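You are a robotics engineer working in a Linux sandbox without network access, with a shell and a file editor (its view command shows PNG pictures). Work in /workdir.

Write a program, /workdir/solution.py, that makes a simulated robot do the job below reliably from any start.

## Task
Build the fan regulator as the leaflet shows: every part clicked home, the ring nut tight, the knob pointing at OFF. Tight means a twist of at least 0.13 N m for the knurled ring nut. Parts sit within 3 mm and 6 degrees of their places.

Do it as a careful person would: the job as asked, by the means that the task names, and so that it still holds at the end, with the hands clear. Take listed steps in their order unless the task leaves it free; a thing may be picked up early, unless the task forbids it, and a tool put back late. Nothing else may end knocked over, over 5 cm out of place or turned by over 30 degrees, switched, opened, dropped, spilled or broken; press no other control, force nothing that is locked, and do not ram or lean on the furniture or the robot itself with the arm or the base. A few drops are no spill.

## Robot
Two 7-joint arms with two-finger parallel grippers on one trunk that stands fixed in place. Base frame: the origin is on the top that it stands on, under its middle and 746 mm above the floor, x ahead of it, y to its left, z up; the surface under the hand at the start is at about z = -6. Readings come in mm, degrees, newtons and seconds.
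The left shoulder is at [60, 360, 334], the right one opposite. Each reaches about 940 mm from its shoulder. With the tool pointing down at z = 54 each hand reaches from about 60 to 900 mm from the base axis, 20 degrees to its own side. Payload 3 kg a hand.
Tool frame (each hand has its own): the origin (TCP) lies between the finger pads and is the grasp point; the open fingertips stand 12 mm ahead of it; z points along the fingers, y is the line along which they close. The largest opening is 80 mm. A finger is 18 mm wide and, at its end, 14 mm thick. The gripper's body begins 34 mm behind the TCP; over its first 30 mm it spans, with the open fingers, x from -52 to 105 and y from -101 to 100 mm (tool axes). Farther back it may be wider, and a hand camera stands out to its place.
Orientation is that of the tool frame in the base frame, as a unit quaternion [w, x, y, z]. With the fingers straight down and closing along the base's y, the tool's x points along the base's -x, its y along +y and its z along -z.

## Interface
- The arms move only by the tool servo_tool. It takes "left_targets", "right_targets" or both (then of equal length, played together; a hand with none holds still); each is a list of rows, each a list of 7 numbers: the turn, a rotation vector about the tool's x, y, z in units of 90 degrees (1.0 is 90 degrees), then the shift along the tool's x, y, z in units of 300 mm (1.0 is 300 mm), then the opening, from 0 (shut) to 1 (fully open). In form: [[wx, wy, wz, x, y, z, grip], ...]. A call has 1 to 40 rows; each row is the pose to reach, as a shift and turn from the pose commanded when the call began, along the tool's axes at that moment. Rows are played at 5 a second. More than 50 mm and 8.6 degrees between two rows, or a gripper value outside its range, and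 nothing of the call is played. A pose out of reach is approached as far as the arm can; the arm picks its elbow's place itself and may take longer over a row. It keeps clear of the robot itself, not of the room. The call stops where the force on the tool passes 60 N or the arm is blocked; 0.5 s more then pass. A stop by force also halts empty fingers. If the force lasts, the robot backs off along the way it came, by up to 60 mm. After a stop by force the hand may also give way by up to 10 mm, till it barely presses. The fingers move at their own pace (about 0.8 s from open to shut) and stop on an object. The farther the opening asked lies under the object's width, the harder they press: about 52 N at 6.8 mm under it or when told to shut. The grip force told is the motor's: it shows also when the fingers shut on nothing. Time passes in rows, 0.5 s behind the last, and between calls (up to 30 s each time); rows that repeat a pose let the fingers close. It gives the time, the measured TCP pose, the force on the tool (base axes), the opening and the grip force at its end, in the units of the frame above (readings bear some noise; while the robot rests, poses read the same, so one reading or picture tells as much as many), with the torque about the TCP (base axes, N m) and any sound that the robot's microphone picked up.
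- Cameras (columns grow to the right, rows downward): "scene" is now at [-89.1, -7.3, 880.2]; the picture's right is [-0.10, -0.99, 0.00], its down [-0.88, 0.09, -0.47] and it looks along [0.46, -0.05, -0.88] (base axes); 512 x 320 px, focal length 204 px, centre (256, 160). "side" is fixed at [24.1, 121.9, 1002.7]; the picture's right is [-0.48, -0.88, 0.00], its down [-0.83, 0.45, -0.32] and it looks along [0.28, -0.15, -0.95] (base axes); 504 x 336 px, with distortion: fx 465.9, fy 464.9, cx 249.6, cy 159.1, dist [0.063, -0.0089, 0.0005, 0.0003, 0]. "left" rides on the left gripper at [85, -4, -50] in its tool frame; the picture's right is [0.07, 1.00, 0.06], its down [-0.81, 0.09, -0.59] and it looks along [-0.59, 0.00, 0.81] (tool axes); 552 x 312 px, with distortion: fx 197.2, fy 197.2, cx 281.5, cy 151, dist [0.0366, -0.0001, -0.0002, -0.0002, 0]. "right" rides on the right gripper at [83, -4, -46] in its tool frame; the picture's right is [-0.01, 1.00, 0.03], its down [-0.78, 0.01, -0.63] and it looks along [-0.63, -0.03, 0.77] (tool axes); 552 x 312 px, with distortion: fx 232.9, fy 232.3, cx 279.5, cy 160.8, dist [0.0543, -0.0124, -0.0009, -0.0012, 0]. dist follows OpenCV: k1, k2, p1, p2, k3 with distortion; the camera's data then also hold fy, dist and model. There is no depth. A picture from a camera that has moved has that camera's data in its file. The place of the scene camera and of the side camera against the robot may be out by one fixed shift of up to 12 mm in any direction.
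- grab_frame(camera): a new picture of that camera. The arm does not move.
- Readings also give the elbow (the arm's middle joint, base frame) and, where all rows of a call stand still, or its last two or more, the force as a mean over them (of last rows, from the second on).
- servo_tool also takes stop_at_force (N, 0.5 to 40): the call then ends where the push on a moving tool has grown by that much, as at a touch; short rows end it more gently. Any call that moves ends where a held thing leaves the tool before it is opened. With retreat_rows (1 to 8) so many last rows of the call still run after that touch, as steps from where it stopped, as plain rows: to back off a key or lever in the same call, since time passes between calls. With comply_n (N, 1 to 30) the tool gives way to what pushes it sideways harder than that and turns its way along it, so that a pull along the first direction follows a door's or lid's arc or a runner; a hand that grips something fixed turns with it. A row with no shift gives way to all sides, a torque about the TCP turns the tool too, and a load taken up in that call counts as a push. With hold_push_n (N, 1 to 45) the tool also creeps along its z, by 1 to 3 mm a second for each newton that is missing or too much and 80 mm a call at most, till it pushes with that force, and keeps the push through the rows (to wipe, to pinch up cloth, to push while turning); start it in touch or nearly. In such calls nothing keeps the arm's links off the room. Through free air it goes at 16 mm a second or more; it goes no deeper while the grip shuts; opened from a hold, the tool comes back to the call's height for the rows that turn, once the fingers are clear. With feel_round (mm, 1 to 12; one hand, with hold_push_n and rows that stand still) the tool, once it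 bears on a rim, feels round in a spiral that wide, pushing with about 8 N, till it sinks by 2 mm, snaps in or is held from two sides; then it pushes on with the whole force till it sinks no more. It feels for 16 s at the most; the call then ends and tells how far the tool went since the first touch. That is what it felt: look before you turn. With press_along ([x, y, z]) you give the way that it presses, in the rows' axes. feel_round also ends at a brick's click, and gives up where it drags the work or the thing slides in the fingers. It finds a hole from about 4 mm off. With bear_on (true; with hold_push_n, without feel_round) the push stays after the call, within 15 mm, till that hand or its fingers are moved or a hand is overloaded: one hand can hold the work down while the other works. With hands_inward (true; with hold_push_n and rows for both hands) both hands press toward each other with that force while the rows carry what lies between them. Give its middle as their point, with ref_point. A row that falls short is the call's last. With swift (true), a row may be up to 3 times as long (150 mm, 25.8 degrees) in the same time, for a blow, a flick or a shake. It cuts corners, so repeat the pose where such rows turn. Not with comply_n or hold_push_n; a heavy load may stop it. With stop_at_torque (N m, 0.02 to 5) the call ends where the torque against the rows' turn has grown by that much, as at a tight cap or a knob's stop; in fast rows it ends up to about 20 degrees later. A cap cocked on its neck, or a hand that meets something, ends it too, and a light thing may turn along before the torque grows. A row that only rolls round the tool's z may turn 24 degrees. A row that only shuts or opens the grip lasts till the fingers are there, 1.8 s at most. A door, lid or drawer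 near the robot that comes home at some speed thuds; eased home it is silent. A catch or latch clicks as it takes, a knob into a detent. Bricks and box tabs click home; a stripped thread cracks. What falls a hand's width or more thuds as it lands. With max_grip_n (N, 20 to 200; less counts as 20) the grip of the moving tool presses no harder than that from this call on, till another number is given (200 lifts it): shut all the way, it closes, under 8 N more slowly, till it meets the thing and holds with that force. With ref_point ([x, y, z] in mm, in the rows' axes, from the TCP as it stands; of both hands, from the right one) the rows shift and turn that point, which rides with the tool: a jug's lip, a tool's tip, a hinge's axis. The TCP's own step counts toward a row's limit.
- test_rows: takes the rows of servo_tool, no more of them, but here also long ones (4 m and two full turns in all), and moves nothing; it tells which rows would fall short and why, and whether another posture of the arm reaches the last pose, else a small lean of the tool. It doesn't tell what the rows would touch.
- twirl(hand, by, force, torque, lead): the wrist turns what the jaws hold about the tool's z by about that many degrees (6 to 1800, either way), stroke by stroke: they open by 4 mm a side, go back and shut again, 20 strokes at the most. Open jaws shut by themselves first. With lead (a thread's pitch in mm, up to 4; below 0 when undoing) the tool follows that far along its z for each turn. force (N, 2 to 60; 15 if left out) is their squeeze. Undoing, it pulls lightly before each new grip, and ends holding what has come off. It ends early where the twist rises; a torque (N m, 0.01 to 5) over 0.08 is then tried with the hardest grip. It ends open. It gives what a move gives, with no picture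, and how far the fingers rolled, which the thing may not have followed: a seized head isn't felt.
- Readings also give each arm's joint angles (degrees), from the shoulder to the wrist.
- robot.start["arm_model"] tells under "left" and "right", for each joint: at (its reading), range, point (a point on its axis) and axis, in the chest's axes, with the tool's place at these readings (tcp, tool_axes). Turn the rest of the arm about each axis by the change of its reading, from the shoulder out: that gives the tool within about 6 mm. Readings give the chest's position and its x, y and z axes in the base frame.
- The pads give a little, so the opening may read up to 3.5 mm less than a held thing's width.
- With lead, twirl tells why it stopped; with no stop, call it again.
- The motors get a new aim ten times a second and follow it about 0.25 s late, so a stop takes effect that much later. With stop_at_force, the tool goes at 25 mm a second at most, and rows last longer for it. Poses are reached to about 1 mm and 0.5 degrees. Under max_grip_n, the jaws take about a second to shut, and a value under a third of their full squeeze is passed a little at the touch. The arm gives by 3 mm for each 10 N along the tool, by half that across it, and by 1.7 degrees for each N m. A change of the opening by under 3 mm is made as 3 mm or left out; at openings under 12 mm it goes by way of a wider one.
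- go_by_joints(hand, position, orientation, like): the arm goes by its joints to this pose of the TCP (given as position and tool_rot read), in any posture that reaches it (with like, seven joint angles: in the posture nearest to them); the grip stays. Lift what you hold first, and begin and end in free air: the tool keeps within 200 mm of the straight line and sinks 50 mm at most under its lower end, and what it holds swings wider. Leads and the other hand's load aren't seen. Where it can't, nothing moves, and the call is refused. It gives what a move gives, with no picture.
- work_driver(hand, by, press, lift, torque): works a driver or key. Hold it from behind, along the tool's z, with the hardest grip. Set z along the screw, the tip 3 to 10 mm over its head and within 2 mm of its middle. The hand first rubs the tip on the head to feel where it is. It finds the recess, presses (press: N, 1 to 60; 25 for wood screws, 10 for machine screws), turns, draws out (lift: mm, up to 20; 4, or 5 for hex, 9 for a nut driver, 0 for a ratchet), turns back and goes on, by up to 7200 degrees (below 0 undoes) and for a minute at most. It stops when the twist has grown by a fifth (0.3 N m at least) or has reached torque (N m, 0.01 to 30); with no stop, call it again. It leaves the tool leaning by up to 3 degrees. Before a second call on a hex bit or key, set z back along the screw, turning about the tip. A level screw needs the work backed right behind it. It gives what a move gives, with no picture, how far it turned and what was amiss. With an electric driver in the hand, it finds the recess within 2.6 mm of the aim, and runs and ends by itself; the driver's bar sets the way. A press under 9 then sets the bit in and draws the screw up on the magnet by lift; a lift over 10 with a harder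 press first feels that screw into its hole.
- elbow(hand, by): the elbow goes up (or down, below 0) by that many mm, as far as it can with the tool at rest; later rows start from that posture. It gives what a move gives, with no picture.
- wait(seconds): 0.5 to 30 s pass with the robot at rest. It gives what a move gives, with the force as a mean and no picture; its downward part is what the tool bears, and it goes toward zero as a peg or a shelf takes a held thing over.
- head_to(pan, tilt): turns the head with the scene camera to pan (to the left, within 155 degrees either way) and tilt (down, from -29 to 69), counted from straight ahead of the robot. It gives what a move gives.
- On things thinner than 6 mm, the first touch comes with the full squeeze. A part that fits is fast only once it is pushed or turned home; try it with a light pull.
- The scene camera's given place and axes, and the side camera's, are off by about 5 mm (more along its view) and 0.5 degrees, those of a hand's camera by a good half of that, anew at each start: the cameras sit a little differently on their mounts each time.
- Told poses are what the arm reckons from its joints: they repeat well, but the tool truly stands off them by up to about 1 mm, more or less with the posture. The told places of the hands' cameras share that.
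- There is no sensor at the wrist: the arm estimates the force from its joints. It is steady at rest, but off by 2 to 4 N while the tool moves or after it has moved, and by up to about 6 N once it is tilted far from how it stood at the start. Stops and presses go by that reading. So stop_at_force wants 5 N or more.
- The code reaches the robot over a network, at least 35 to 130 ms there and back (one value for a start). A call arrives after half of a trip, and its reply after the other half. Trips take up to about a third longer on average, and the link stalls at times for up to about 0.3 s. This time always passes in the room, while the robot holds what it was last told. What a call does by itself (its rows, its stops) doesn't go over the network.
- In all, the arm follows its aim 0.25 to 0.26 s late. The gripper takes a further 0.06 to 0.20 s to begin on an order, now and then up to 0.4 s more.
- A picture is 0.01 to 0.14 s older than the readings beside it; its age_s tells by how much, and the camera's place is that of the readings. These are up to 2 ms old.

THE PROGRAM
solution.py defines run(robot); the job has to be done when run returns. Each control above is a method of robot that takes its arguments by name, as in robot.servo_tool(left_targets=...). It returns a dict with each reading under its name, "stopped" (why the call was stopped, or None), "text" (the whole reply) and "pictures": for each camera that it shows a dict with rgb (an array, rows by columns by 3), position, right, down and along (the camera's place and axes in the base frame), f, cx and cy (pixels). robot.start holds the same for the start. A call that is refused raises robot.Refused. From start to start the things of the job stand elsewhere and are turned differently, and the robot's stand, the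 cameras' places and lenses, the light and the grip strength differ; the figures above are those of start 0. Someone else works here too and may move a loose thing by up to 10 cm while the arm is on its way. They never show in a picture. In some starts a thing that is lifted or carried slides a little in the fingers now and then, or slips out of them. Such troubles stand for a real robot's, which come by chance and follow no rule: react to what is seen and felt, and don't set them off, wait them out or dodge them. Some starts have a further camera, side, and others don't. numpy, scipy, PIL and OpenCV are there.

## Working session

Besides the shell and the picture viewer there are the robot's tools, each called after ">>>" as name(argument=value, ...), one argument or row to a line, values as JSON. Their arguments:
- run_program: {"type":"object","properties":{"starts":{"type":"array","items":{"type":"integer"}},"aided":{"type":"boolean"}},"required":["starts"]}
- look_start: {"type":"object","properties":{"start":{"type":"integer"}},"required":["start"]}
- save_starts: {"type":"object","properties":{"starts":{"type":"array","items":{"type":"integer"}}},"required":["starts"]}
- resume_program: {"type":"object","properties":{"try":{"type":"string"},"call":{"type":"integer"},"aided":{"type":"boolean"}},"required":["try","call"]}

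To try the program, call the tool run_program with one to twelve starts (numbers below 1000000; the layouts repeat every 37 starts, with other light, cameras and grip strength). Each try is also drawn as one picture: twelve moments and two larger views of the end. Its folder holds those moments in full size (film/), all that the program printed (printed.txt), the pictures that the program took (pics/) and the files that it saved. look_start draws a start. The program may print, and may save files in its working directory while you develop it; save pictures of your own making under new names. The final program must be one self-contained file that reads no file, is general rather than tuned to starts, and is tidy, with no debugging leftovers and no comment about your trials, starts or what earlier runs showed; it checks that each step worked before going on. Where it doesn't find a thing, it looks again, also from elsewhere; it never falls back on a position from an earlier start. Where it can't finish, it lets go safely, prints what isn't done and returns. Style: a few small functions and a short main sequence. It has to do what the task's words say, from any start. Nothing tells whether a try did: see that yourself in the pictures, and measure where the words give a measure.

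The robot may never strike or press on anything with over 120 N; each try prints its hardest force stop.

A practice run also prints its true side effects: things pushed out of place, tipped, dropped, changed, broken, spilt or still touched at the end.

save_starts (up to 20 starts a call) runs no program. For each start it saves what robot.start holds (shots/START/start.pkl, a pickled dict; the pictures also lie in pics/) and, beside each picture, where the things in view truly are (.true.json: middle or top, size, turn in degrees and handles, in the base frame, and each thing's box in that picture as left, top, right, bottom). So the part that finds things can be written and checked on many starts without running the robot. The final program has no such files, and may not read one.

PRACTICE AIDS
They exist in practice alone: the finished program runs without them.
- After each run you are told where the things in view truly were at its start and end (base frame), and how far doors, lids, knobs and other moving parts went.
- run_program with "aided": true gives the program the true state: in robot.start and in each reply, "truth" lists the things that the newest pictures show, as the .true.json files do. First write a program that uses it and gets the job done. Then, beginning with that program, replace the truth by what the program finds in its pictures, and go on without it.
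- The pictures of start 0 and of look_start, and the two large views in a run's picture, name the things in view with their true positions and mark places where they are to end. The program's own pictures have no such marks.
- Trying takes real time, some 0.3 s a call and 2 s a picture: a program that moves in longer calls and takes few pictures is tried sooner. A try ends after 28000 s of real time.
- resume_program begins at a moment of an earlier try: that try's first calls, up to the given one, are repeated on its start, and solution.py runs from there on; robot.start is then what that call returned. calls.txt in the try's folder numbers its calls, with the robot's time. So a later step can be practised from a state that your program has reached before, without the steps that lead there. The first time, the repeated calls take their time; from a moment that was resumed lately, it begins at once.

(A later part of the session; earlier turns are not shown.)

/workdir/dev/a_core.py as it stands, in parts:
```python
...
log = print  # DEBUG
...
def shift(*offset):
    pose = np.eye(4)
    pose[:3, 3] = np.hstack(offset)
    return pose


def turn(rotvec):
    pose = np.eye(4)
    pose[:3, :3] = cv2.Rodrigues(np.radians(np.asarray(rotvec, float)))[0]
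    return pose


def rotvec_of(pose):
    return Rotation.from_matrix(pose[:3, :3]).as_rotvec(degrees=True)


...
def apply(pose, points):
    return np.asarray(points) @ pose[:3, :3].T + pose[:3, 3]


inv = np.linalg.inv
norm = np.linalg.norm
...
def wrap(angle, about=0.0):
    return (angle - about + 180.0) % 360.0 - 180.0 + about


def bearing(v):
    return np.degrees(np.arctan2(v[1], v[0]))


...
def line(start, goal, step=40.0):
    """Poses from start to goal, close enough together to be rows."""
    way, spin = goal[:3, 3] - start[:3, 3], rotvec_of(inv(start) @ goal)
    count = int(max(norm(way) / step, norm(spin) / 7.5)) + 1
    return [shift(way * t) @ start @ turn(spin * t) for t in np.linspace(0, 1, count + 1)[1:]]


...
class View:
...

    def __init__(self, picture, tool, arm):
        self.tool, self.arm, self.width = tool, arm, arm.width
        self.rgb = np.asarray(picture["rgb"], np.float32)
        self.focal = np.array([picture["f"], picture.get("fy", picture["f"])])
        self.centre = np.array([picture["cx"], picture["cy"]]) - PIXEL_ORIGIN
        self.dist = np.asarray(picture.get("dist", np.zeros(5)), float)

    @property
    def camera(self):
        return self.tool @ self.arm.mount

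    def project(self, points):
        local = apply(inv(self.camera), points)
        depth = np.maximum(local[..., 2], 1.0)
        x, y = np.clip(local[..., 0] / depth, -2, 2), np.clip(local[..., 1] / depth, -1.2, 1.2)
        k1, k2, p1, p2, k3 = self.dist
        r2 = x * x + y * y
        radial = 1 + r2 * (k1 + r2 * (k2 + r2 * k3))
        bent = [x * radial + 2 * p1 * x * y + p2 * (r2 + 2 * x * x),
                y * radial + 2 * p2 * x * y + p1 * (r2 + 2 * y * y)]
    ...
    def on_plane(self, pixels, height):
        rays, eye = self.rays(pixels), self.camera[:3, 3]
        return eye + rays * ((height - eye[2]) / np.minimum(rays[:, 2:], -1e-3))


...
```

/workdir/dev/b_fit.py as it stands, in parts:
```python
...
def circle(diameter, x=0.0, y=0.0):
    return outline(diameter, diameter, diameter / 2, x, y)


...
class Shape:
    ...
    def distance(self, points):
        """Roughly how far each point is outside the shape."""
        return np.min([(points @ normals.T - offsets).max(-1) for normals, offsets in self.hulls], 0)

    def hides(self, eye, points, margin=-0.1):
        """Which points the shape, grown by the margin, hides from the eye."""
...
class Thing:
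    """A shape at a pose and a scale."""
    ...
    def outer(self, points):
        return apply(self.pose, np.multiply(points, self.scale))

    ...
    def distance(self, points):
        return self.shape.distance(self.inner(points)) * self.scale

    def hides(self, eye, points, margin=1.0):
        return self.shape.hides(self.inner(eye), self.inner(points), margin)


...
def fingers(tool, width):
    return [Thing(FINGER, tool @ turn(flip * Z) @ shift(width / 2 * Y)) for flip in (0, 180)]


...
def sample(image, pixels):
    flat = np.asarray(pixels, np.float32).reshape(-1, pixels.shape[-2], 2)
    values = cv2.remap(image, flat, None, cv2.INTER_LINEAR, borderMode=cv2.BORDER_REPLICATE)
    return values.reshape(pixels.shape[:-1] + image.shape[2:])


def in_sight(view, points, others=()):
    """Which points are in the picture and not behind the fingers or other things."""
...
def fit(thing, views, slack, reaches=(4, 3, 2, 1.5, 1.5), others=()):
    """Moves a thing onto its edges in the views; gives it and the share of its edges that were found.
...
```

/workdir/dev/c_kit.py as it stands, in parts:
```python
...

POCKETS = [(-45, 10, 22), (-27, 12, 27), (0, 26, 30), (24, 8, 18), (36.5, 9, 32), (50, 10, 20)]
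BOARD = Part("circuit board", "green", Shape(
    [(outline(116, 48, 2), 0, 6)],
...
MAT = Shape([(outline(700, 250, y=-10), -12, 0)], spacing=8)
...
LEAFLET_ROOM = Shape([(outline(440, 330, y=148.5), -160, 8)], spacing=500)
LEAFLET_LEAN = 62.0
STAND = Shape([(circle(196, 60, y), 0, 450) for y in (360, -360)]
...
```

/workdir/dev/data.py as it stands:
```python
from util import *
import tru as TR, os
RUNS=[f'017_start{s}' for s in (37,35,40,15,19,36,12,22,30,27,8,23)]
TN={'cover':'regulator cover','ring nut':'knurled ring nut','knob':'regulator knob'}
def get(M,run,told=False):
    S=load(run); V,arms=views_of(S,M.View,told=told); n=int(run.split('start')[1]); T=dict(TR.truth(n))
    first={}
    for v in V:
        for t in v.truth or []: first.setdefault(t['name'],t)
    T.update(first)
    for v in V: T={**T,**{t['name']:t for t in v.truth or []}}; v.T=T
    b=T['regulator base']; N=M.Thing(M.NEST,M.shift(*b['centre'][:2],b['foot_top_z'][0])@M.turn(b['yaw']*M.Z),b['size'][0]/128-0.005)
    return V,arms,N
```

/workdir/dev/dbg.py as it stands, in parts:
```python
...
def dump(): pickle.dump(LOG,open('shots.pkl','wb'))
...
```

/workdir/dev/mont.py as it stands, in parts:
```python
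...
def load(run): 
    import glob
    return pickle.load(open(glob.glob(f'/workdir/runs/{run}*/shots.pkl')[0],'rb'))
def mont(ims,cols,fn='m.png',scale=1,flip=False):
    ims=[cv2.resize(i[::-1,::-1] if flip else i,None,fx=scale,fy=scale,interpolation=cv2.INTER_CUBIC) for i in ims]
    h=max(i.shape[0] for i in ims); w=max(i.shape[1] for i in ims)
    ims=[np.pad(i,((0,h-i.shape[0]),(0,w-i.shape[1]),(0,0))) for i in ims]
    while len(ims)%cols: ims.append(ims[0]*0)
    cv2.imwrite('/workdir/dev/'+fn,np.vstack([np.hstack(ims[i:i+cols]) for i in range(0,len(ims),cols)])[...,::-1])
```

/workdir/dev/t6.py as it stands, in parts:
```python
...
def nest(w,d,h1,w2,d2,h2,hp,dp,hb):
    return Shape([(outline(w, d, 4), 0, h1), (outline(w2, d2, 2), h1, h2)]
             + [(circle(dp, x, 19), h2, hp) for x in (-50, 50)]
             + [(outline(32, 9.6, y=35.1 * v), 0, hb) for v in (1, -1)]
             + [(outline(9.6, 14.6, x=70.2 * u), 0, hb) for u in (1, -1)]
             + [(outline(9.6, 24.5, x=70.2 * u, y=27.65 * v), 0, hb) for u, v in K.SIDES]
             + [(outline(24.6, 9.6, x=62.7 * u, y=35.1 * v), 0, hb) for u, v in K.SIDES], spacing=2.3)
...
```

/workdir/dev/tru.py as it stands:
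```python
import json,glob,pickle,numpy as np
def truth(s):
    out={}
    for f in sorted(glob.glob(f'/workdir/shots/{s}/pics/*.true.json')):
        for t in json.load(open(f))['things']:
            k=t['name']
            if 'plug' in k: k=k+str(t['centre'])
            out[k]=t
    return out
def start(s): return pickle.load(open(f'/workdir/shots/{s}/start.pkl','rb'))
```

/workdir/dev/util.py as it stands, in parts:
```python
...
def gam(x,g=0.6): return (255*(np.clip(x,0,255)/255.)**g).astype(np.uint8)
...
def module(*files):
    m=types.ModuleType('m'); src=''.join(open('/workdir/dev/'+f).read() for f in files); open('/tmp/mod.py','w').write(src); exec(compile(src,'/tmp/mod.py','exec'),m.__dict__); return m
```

View /workdir/dev/m.png

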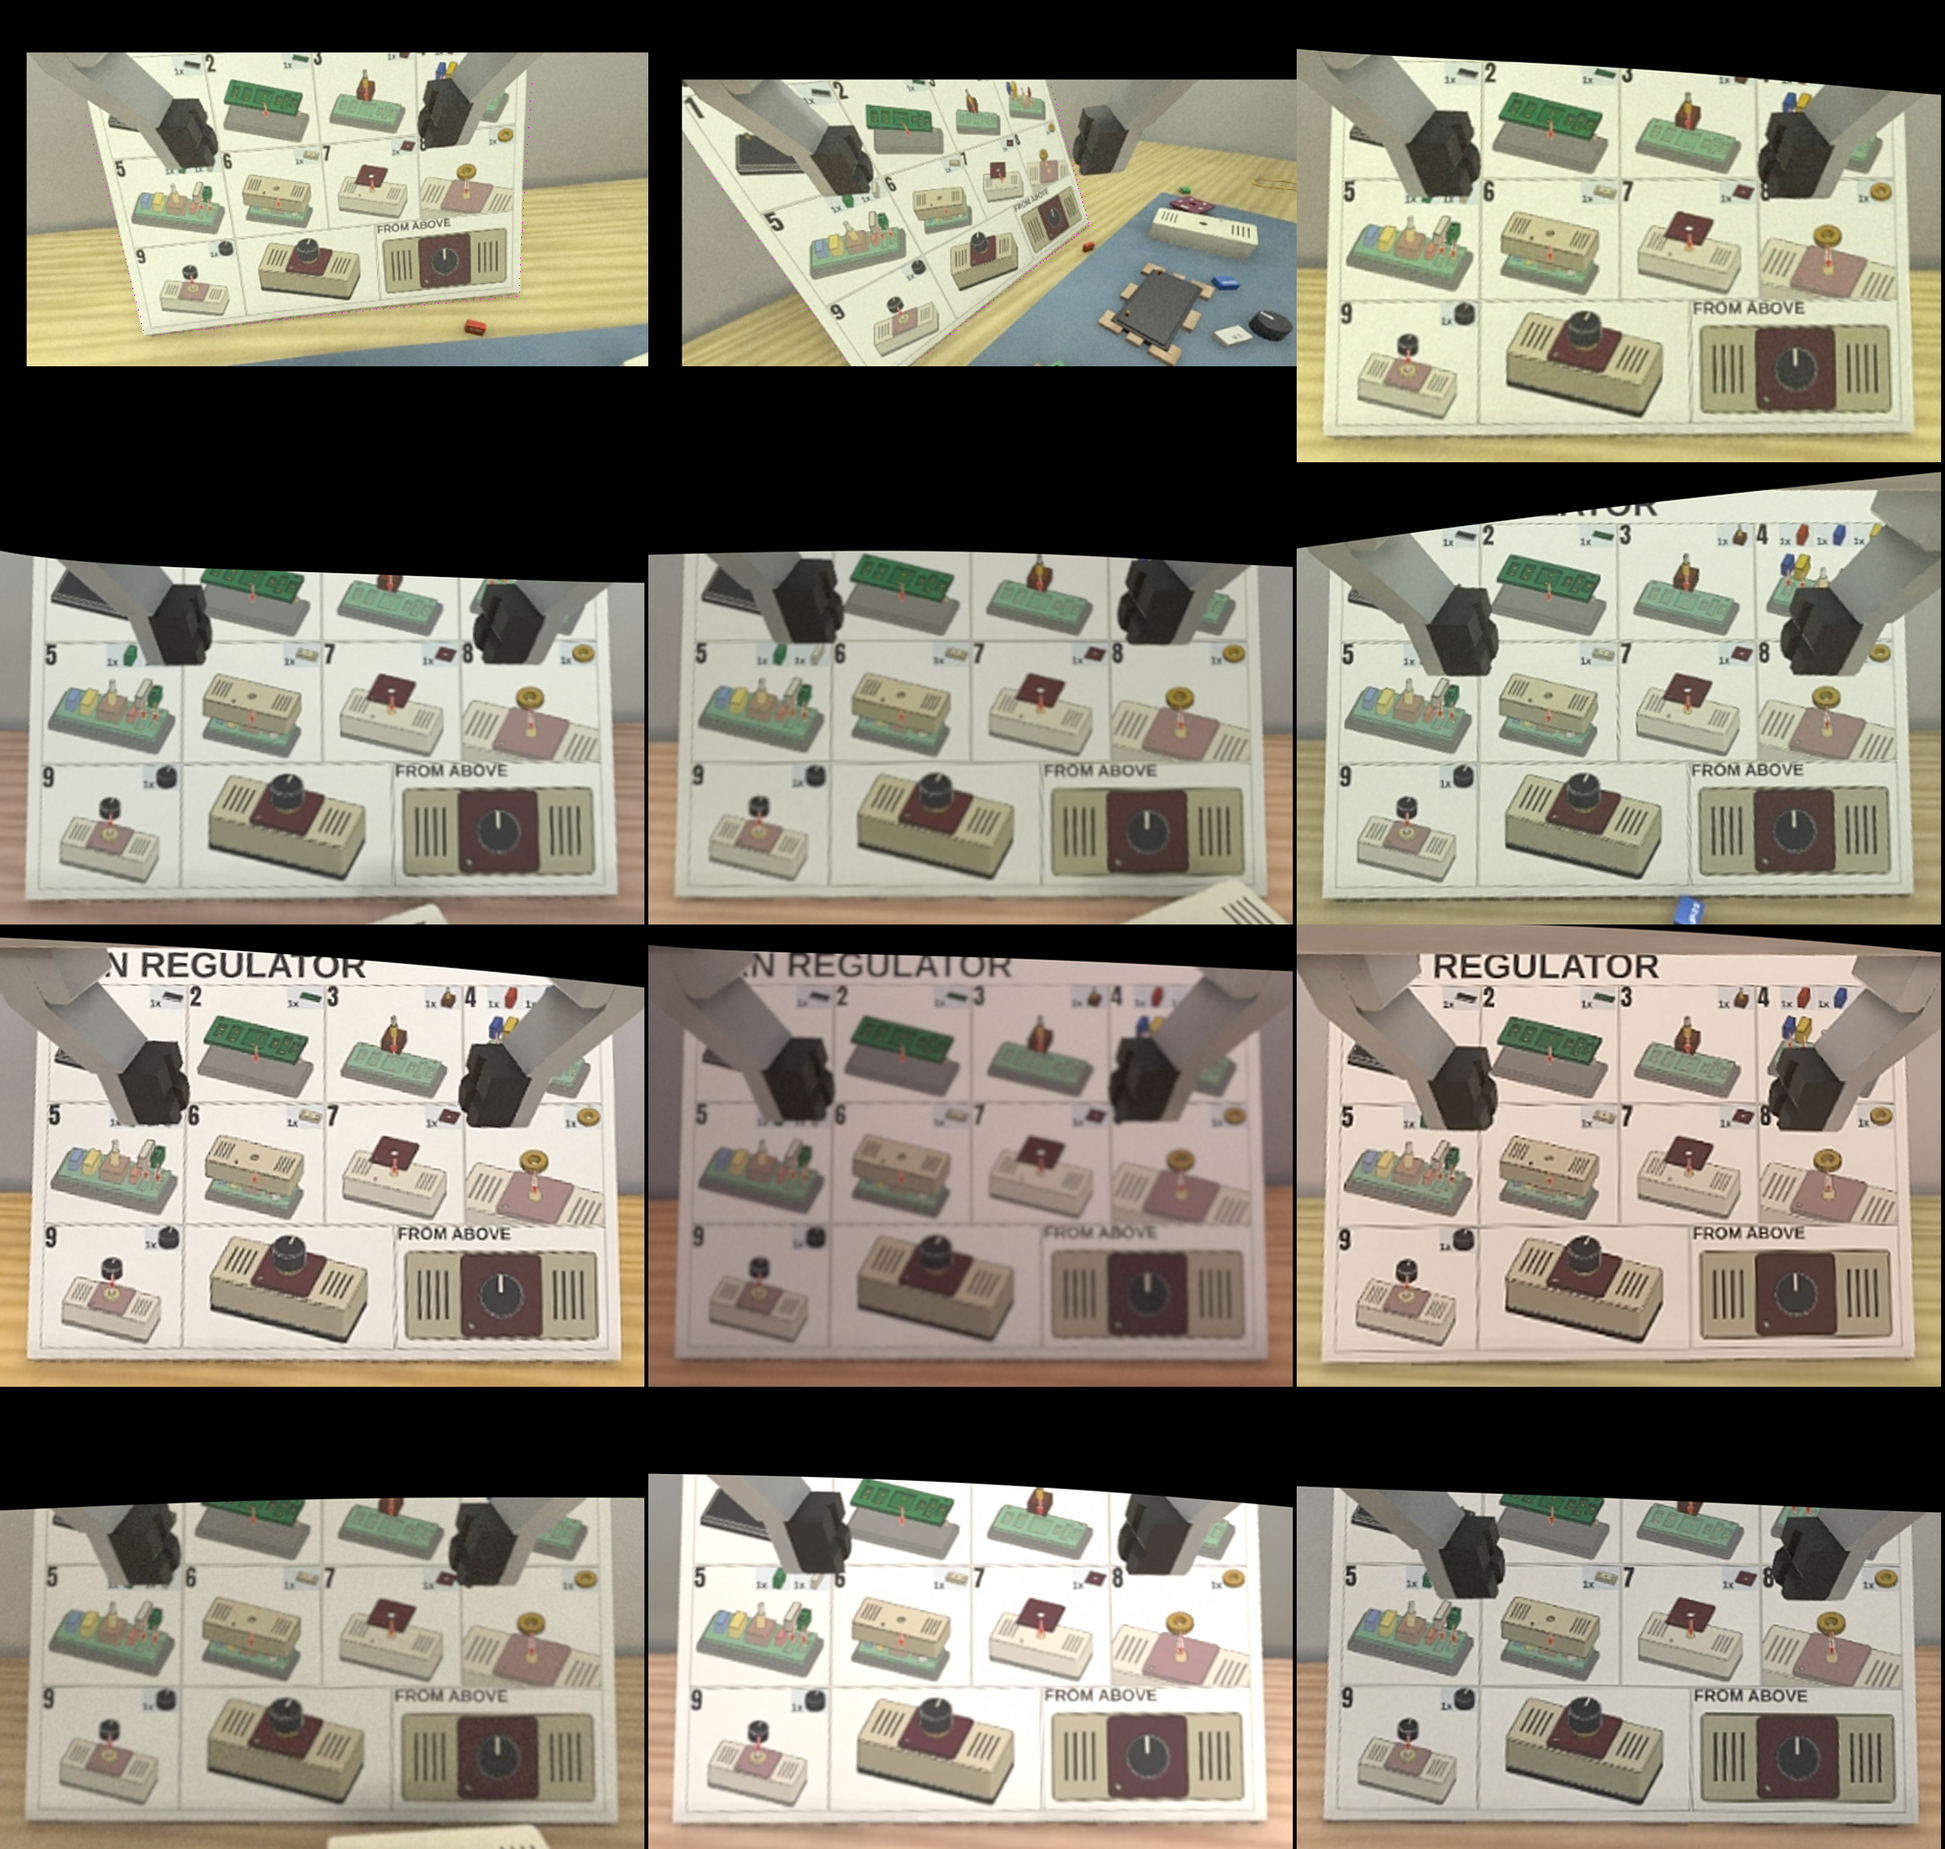

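```bash
cd /workdir/dev; cat > c1.py <<'E'
from data import *
M=module('a_core.py','b_fit.py','c_kit.py')
R=RUNS+['006_start3','006_start7','006_start13','006_start17']
out=[]
for r in R:
    V,arms,N=get(M,r,told=r.startswith('006'))
    if r.startswith('017'):
        l=V[0].T['fan regulator leaflet']; L0=M.shift(*l['centre'][:2],l['foot_top_z'][0])@M.turn(l['yaw']*M.Z)
        th=M.Thing(M.LEAFLET,L0@M.shift(0,-96,0)@M.turn(62*M.X)); t2,q=M.fit(th,[v for v in V if v.tag=='leaf'],[9,9,9,3,3,3],(8,5,3,2,2))
        print(r,'leaflet q%.2f'%q,(M.inv(L0)@t2.pose)[:3,3],M.rotvec_of(M.inv(L0)@t2.pose),'in nest',(M.inv(N.pose)@t2.pose)[:3,3],l['yaw']-V[0].T['regulator base']['yaw'])
    for i,v in enumerate(V):
        if v.tag=='leaf': continue
        d=dict(run=r,side=v.arm.side,tag=v.tag,i=i)
        g=np.array([(x,y,0) for x in range(-500,500,8) for y in range(-200,170,8)],float)
        P=N.outer(g); ok=M.in_sight(v,P); c=M.sample(v.rgb,v.project(P))
        onmat=(abs(g[:,0])<340)&(abs(g[:,1]+10)<115); off=((abs(g[:,0])>370)|(abs(g[:,1]+10)>140))&(P[:,0]>160)&(g[:,1]<135)
        if (ok&onmat).sum()>30: d['mat']=np.median(c[ok&onmat],0)
        if (ok&off).sum()>30: d['table']=np.median(c[ok&off],0)
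        F=M.apply(v.tool,[(10.5,s*(v.width/2+y),z) for s in (1,-1) for y,z in ((16,-22),(18,-25),(20,-28),(22,-31))]); d['link']=np.median(M.sample(v.rgb,v.project(F)),0)
        F=M.apply(v.tool,[(9,s*(v.width/2+y),z) for s in (1,-1) for y,z in ((5,0),(5,5),(7,3))]); d['pad']=np.median(M.sample(v.rgb,v.project(F)),0)
        P=N.outer([(x,y,12) for x in (-30,0,30) for y in (-10,10)])
        if M.in_sight(v,P).all(): d['base']=np.median(M.sample(v.rgb,v.project(P)),0)
        for p in M.PARTS:
            if v.tag not in ('survey',p.name): continue
            t=v.T[TN.get(p.name,p.name)]; c=np.array(t['centre'],float); c[2]=t['foot_top_z'][1]-1
            rad={'ring nut':7.5,'dial plate':11,'cover':14,'circuit board':20,'knob':7}.get(p.name,4)
            P=c+np.c_[M.circle(2*rad+12)*rad/(rad+6),np.zeros(24)]
            if p is M.SWITCH:
                Q=c+np.c_[M.circle(34),np.zeros(24)]; k=M.sample(v.rgb,v.project(Q)); j=np.argmax(k[:,0]/(k[:,1]+5)); P=Q[[j-1,j,(j+1)%24]]
            if M.in_sight(v,P).all(): d[p.name]=np.median(M.sample(v.rgb,v.project(P)),0)
        out.append(d)
pickle.dump(out,open('/tmp/col.pkl','wb'))
E
python c1.py; cat > c2.py <<'E'
from util import *
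D=pickle.load(open('/tmp/col.pkl','rb'))
col={'mat':(90,120,160),'table':(200,170,120),'link':(128,128,128),'base':(60,60,90),'circuit board':(0,130,0),'rotary switch':(130,70,30),'small capacitor':(255,0,0),'medium capacitor':(0,0,255),'large capacitor':(230,220,0),'terminal block':(0,255,100),'ceramic resistor':(0,200,255),'cover':(255,0,255),'dial plate':(130,0,70),'ring nut':(255,140,0),'knob':(0,0,0)}
def feat(c): l=np.log(c+10); return np.array([l[0]-l[1],(l[0]+l[1])/2-l[2],l.mean()])
ims=[]
for mode in ('raw','link'):
  for ax in ((0,1),(2,1)):
    im=np.full((900,900,3),255,np.uint8)
    for k in np.arange(-1.5,2,.5): cv2.line(im,(int(450+k*300),0),(int(450+k*300),900),(220,220,220)); cv2.line(im,(0,int(600-k*300)),(900,int(600-k*300)),(220,220,220))
    for d in D:
        same=[e for e in D if e['run']==d['run'] and e['side']==d['side'] and e['tag']=='survey']
        ref=np.mean([feat(e['link']) for e in same],0); ref[2]=np.mean([feat(e['mat'])[2] for e in same if 'mat' in e])
        if mode=='raw': ref=np.array([0,0,4.4])
        for k in col:
            if k in d: f=feat(d[k])-ref; cv2.circle(im,(int(450+300*f[ax[0]]),int(600-300*f[ax[1]])),3 if k not in ('mat','table','link','base') else 1,col[k],-1 if d['tag']=='survey' else 1)
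    ims.append(im)
mont(ims,2)
E
python c2.py
```

```text
017_start37 leaflet q0.97 [  1.17 -95.54   4.46] [59.88  0.42  0.32] in nest [-73.88 156.68  -6.54] 0.0
017_start35 leaflet q0.90 [ -0.12 -96.64   4.38] [59.62 -0.13  0.41] in nest [ 43.25 144.4   -7.62] -1.0
017_start40 leaflet q0.94 [  0.67 -96.06   5.03] [59.79  0.13  0.1 ] in nest [ -2.64 168.22  -6.97] -1.0
017_start15 leaflet q0.90 [  0.28 -95.59   4.02] [59.94  0.11  0.43] in nest [-21.17 163.41  -6.98] -1.0
017_start19 leaflet q0.93 [  1.69 -96.97   4.83] [59.85  0.28 -0.14] in nest [-43.44 155.92  -7.17] 0.0
017_start36 leaflet q0.95 [  0.19 -96.39   5.04] [59.85 -0.04 -0.14] in nest [ 32.99 156.47  -6.96] -2.0
017_start12 leaflet q0.65 [  1.96 -93.3   -0.51] [59.94 -0.9   0.24] in nest [ 54.18 165.07 -11.51] 0.0
017_start22 leaflet q0.89 [ -0.72 -96.53   4.69] [59.9   0.04 -0.2 ] in nest [-89.38 153.05  -7.31] 0.0
017_start30 leaflet q0.98 [  0.69 -96.83   5.25] [59.72  0.24  0.27] in nest [ 98.62 155.32  -6.75] 1.0
017_start27 leaflet q0.98 [  0.45 -96.98   5.58] [59.89 -0.19 -0.43] in nest [-32.05 149.24  -6.42] -3.0
017_start8 leaflet q0.93 [  0.77 -96.35   4.96] [59.86  0.21  0.09] in nest [  9.62 157.62  -6.04] -4.0
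017_start23 leaflet q0.99 [ -0.89 -96.54   5.28] [59.89  0.14  0.41] in nest [-31.93 159.72  -6.72] -3.0
```

View /workdir/dev/m.png

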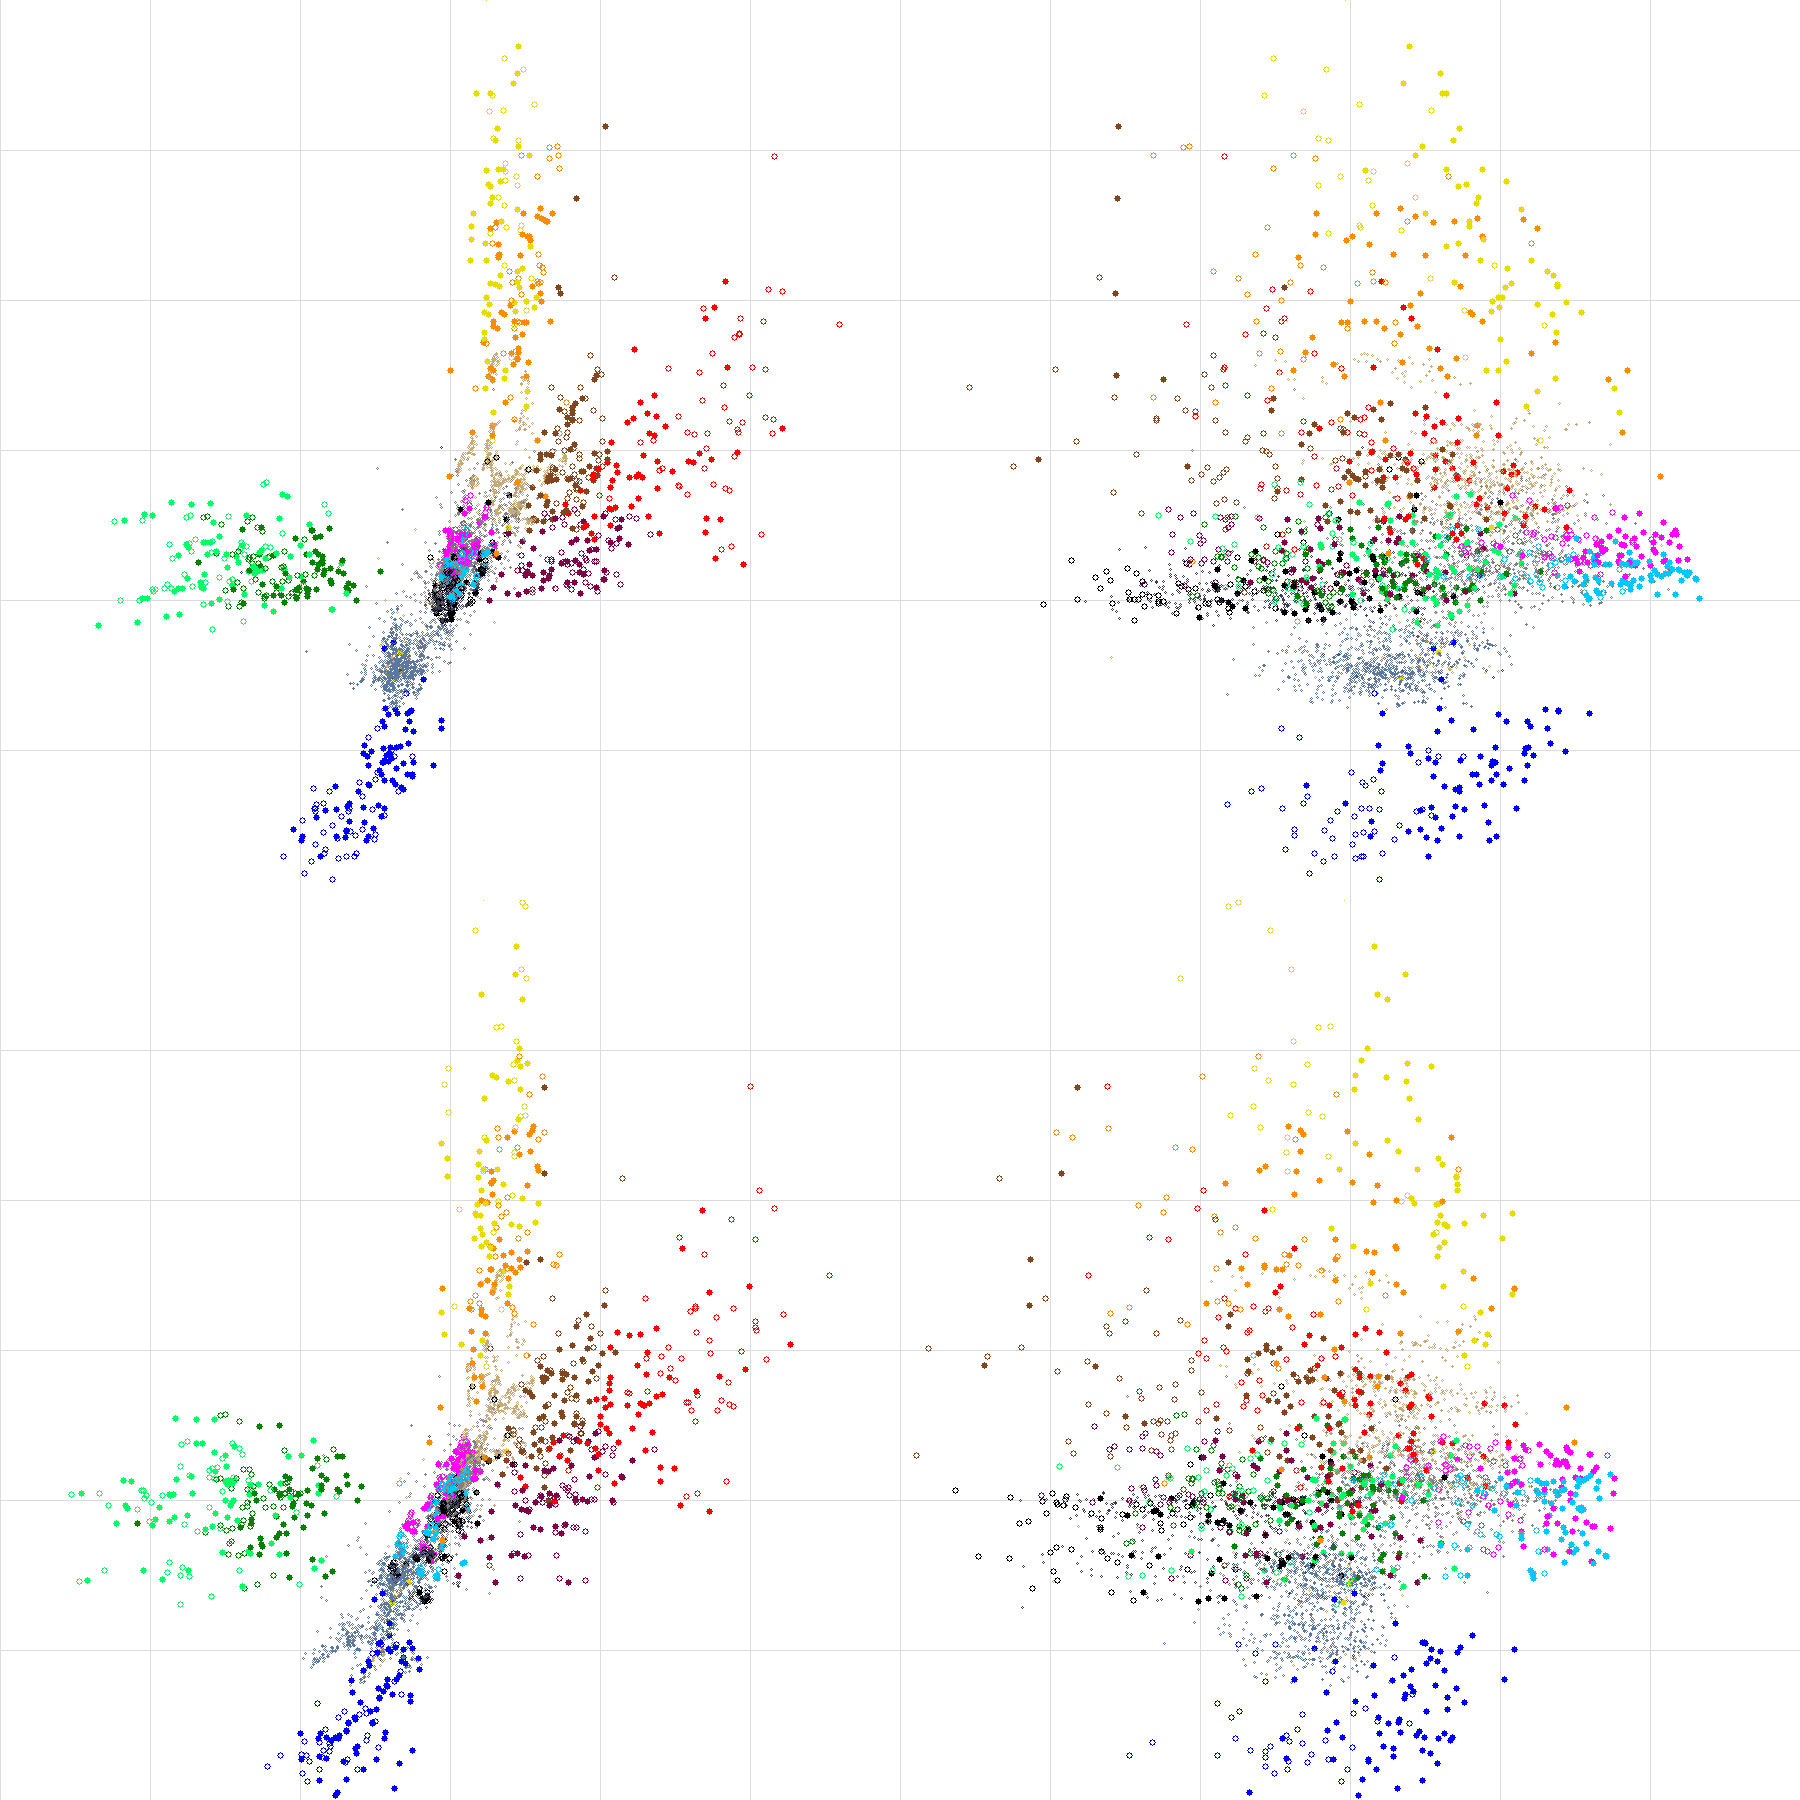

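```bash
cd /workdir/dev; cat > c3.py <<'E'
from data import *
import sys
M=module('a_core.py','b_fit.py','c_kit.py')
ims=[]
for r,name in [(22,'knob'),(30,'knob'),(12,'knob'),(23,'knob'),(27,'knob'),(40,'knob'),(36,'ring nut'),(8,'ring nut'),(35,'ring nut'),(15,'rotary switch'),(19,'rotary switch'),(35,'terminal block'),(37,'small capacitor'),(36,'cover'),(36,'dial plate'),(36,'circuit board'),(22,'large capacitor')]:
    V,arms,N=get(M,f'017_start{r}')
    for v in V:
        if v.tag==name:
            t=v.T[TN.get(name,name)]; c=np.round(v.project(np.array(t['centre'],float)))
            h={'rotary switch':65,'cover':110,'circuit board':100,'dial plate':55}.get(name,38)
            im=cv2.getRectSubPix(v.rgb.astype(np.uint8),(2*h,2*h),tuple(map(float,c))); ims.append(cv2.resize(gam(im,.7),(165,165),interpolation=cv2.INTER_CUBIC))
mont(ims,12,flip=True)
print([(s,TR.truth(s)[k]['tilt']) for k in ('knurled ring nut','regulator knob','dial plate','regulator cover','circuit board','rotary switch') for s in range(40) if k in TR.truth(s) and TR.truth(s)[k]['tilt'] not in ((0,) if 'swi' not in k else (90,))])
E
python c3.py
```

```text
[(7, 50), (17, 60), (36, 90), (3, 33), (12, 31), (22, 85), (23, 32), (30, 85), (15, 107), (19, 82)]
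```

View /workdir/dev/m.png

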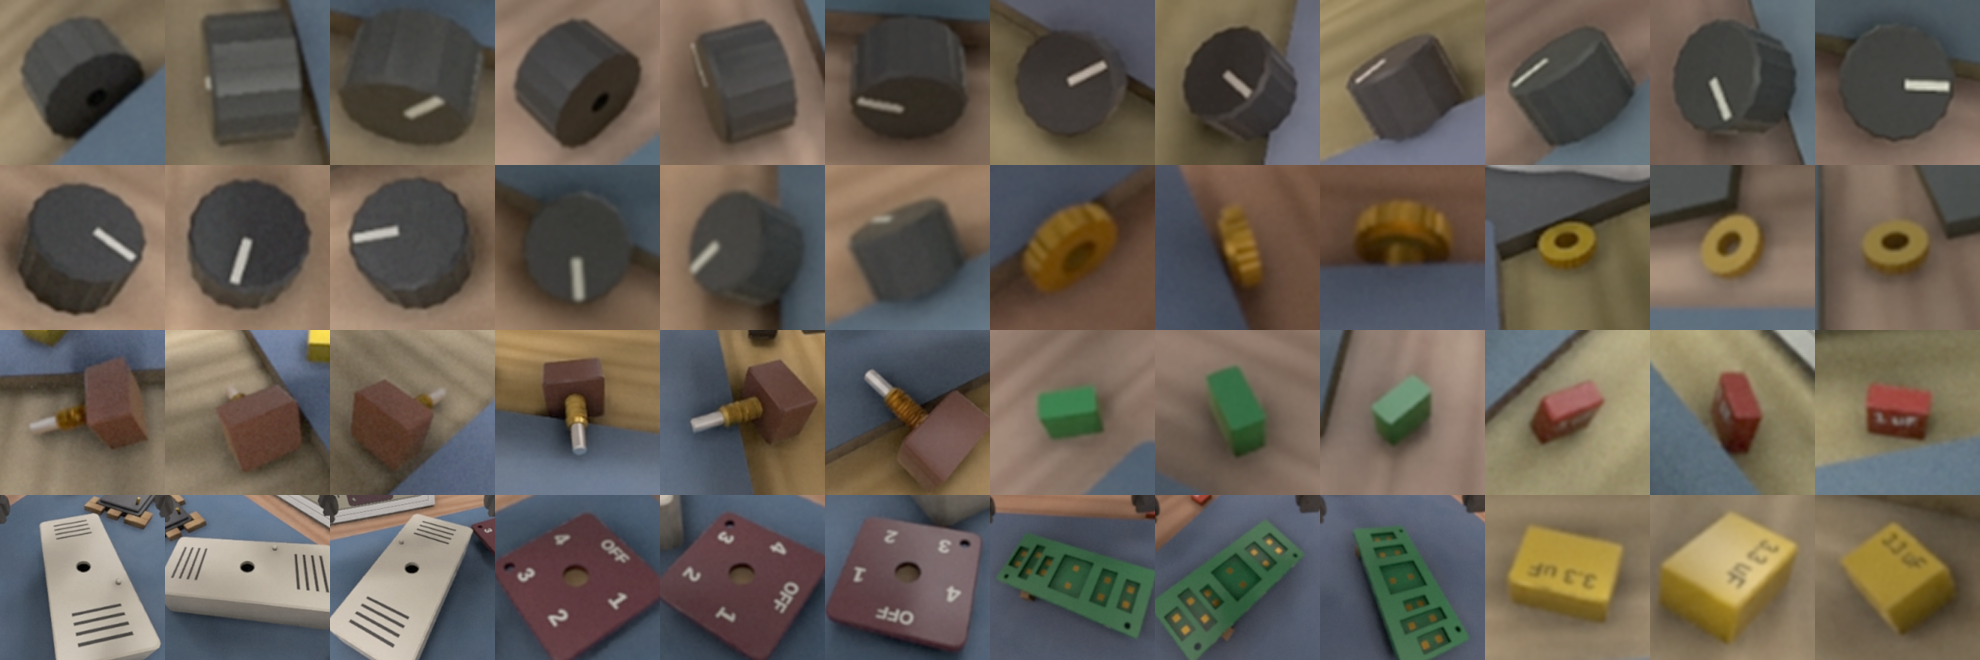

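```bash
cd /workdir/dev; cat > e_see.py <<'E'


# ---------------------------------------------------------------- finding things by colour

def tones(view):
    """Per pixel: red against green, yellow against blue, and lightness, all as logarithms."""
    logs = np.log(cv2.GaussianBlur(view.rgb, (0, 0), 0.8) + 10)
    return logs @ np.array([[1, -1, 0], [0.5, 0.5, -1], [1 / 3] * 3], np.float32).T


def has_colour(tone, colour):
    hue, spread, palest, deepest, darkest, lightest = colour
    depth = np.hypot(tone[..., 0], tone[..., 1])
    return ((abs(wrap(bearing(tone.T).T - hue)) <= spread) & (depth >= palest) & (depth < deepest)
            & (tone[..., 2] > darkest) & (tone[..., 2] < lightest))


def strangeness(tone, usual):
    """How many standard deviations each pixel is from most of the usual ones."""
    middle, spread = np.median(usual, 0), np.diag([0.03, 0.05, 0.3]) ** 2
    for _ in range(3):
        off = usual - middle
        off = off[np.sum(off @ inv(spread) * off, 1) < 9]
        spread = off.T @ off / (len(off) + 1) + np.diag([0.012, 0.018, 0.15]) ** 2
    return norm((tone - middle) @ np.linalg.cholesky(inv(spread)).astype(np.float32), axis=-1)


class Sight:
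    """A view, with how much each pixel stands out from the mat or the table behind it."""

    def __init__(self, view, nest, clutter):
        self.view, self.tone, self.maps = view, tones(view), {}
        size, eye = view.rgb.shape[1::-1], view.camera[:3, 3]
        pixels = np.stack(np.meshgrid(*[np.arange(1, n, 3) for n in size]), -1)
        top, ground = (view.on_plane(pixels, nest.outer(depth * Z)[2]) for depth in (-0.2, -12))

        def region(flags):
            return cv2.resize(flags.reshape(pixels.shape[:2]).astype(np.uint8), size)

        mat, slab = nest.like(MAT).distance(top) < 0, nest.like(MAT).hides(eye, ground, 0)
        busy = np.any([thing.hides(eye, ground, 3) for thing in clutter], 0)
        hand = np.any([finger.hides(eye, ground) for finger in fingers(view.tool, view.width)], 0)
        self.seen, self.standout = 1 - region(hand), 1 - 0.3 * region(busy).astype(np.float32)
        level = np.median(self.tone[::4, ::4, 2])
        for surface in (mat, slab & ~mat, ~slab):
            area = region(surface & ~busy & ~hand)
            usual = self.tone[area > 0]
            if len(usual) > 300:
                near = cv2.dilate(area, np.ones((7, 7))) > 0
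                odd = strangeness(self.tone[near], usual[::len(usual) // 3000 + 1])
                self.standout[near] = np.clip((odd - 2.5) / 2, 0, self.standout[near])
        self.tone[..., 2] -= level

    def evidence(self, colour, points):
        """From 1 where the picture shows a thing of this colour at a point to -1 where not; 0 out of sight."""
        if colour not in self.maps:
            votes = (2 * has_colour(self.tone, colour) * self.standout - 1) * self.seen
            self.maps[colour] = np.pad(votes[1:-1, 1:-1], 1).astype(np.float32)
        return sample(self.maps[colour], self.view.project(points))


CELL = 3.0
GROUND = np.stack(np.meshgrid(np.arange(30, 620, CELL), np.arange(-600, 680, CELL), [0]), -1)[:, :, 0]


def find_mat(views):
    """The mat, as the large blue rectangle in the views."""
    blue = np.zeros(GROUND.shape[:2], np.uint8)
    for view in views:
        mask = np.pad(has_colour(tones(view), SLATE)[1:-1, 1:-1], 1).astype(np.uint8)
        blue |= sample(cv2.morphologyEx(mask, cv2.MORPH_OPEN, np.ones((15, 15))), view.project(GROUND))
    patches = cv2.findContours(blue, cv2.RETR_EXTERNAL, cv2.CHAIN_APPROX_SIMPLE)[0]
    if not patches:
        return None, 0
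    middle, sides, angle = cv2.minAreaRect(max(patches, key=cv2.contourArea))
    pose = shift(GROUND[0, 0, :2] + np.multiply(middle, CELL), 0) @ turn((wrap(4 * angle) / 4 - 90) * Z)
    find_mat.debug = blue, sides  # DEBUG
    return fit(Thing(MAT, pose @ shift(10 * Y), max(sides) * CELL / 700), views,
               [20, 20, 20, 0, 0, 3, 0.05], (16, 8, 4, 4, 3))
E
cat > /tmp/cols.py <<'E'
ANY = (-9, 9)
SLATE = (225, 50, 0.07, 0.6, *ANY)
GREEN, BLUE = (170, 40, 0.2, 9, *ANY), (245, 30, 0.33, 9, *ANY)
YELLOW, BRASS = (80, 17, 0.5, 9, -0.6, 9), (77, 15, 0.45, 9, *ANY)
RED, BROWN, MAROON = (28, 28, 0.5, 9, *ANY), (42, 25, 0.22, 1.2, -9, 0.4), (15, 30, 0.12, 0.9, -9, 0.4)
WHITE, BLACK = (0, 180, 0, 0.42, -0.1, 9), (0, 180, 0, 0.28, -9, 0.2)
E
python - <<'E'
s=open('b_fit.py').read()
s=s.replace('''    @property
    def position(self):
        return self.pose[:3, 3]

    def outer''','''    def like(self, shape):
        return Thing(shape, self.pose, self.scale)

    @property
    def position(self):
        return self.pose[:3, 3]

    def outer''')
open('b_fit.py','w').write(s)
s=open('c_kit.py').read()
s=s.replace('POCKETS = [', '# A colour: hue and how far off it may be, least and most saturation, least and most lightness.\n'+open('/tmp/cols.py').read()+'\nPOCKETS = [')
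for k in ('green','brown','yellow','blue','red','white','maroon','brass','black'): s=s.replace('"%s"'%k,k.upper())
s=s.replace('"cream"','WHITE').replace('LEAFLET_LEAN = 62.0','LEAFLET_LEAN = 60.0')
open('c_kit.py','w').write(s)
E
cat > c4.py <<'E'
from data import *
import time
M=module('a_core.py','b_fit.py','c_kit.py','e_see.py'); ims=[]
for r in RUNS+['006_start3','006_start7','006_start13','006_start17']:
    V,arms,N=get(M,r,told=True); vs=[v for v in V if v.tag=='survey']; t=time.time()
    m,q=M.find_mat(vs); print(r,'q%.2f'%q,m.position-N.position,M.rotvec_of(m.pose@M.inv(N.pose))[2].round(2),round(m.scale-N.scale,3),np.array(M.find_mat.debug[1])*3,round(time.time()-t,2)); ims.append(np.repeat(M.find_mat.debug[0].T[...,None]*255,3,2))
mont(ims,4,flip=True)
E
python c4.py
```

```text
017_start37 q0.35 [  61.97 -126.68   -1.78] -0.33 0.388 [367.25 942.86] 0.2
017_start35 q0.13 [-24.78 181.69 -10.3 ] 5.14 0.537 [1038.  588.] 0.17
017_start40 q0.66 [ 0.66 -1.21 -0.38] 0.03 0.005 [685.17 249.46] 0.2
017_start15 q0.43 [ 0.11  0.61 -2.12] -0.11 0.006 [662.58 240.27] 0.2
017_start19 q0.32 [-69.75 160.92  -3.43] 0.31 0.489 [ 434.47 1035.12] 0.18
017_start36 q0.62 [-0.37  0.44  1.67] 0.5 0.0 [254.2  692.73] 0.19
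017_start12 q0.56 [ 0.52 -0.8  -2.64] 0.15 0.002 [682.9  248.24] 0.21
017_start22 q0.53 [ 2.07  2.39 -1.57] 0.01 0.005 [254.95 696.65] 0.18
017_start30 q0.30 [-23.01  36.83   1.13] 0.05 0.11 [284.37 785.48] 0.21
017_start27 q0.70 [ 0.11 -0.71 -4.13] 0.01 0.012 [238.54 666.85] 0.19
017_start8 q0.51 [ 0.47  0.76 -0.51] -0.37 -0.001 [682.35 248.6 ] 0.2
017_start23 q0.28 [-75.87 170.08   0.91] -0.62 0.503 [ 418.41 1018.62] 0.16
006_start3 q0.39 [-1.2  -0.61  0.94] 0.3 0.007 [688.31 251.58] 0.18
006_start7 q0.44 [ 4.29 -0.74 -1.76] 0.12 0.005 [656.07 242.46] 0.2
006_start13 q0.52 [-4.24 -1.81 -1.09] -0.11 0.003 [242.5  658.29] 0.18
006_start17 q0.64 [ 0.16 -0.16  2.1 ] -0.31 0.01 [245.37 669.04] 0.21
```

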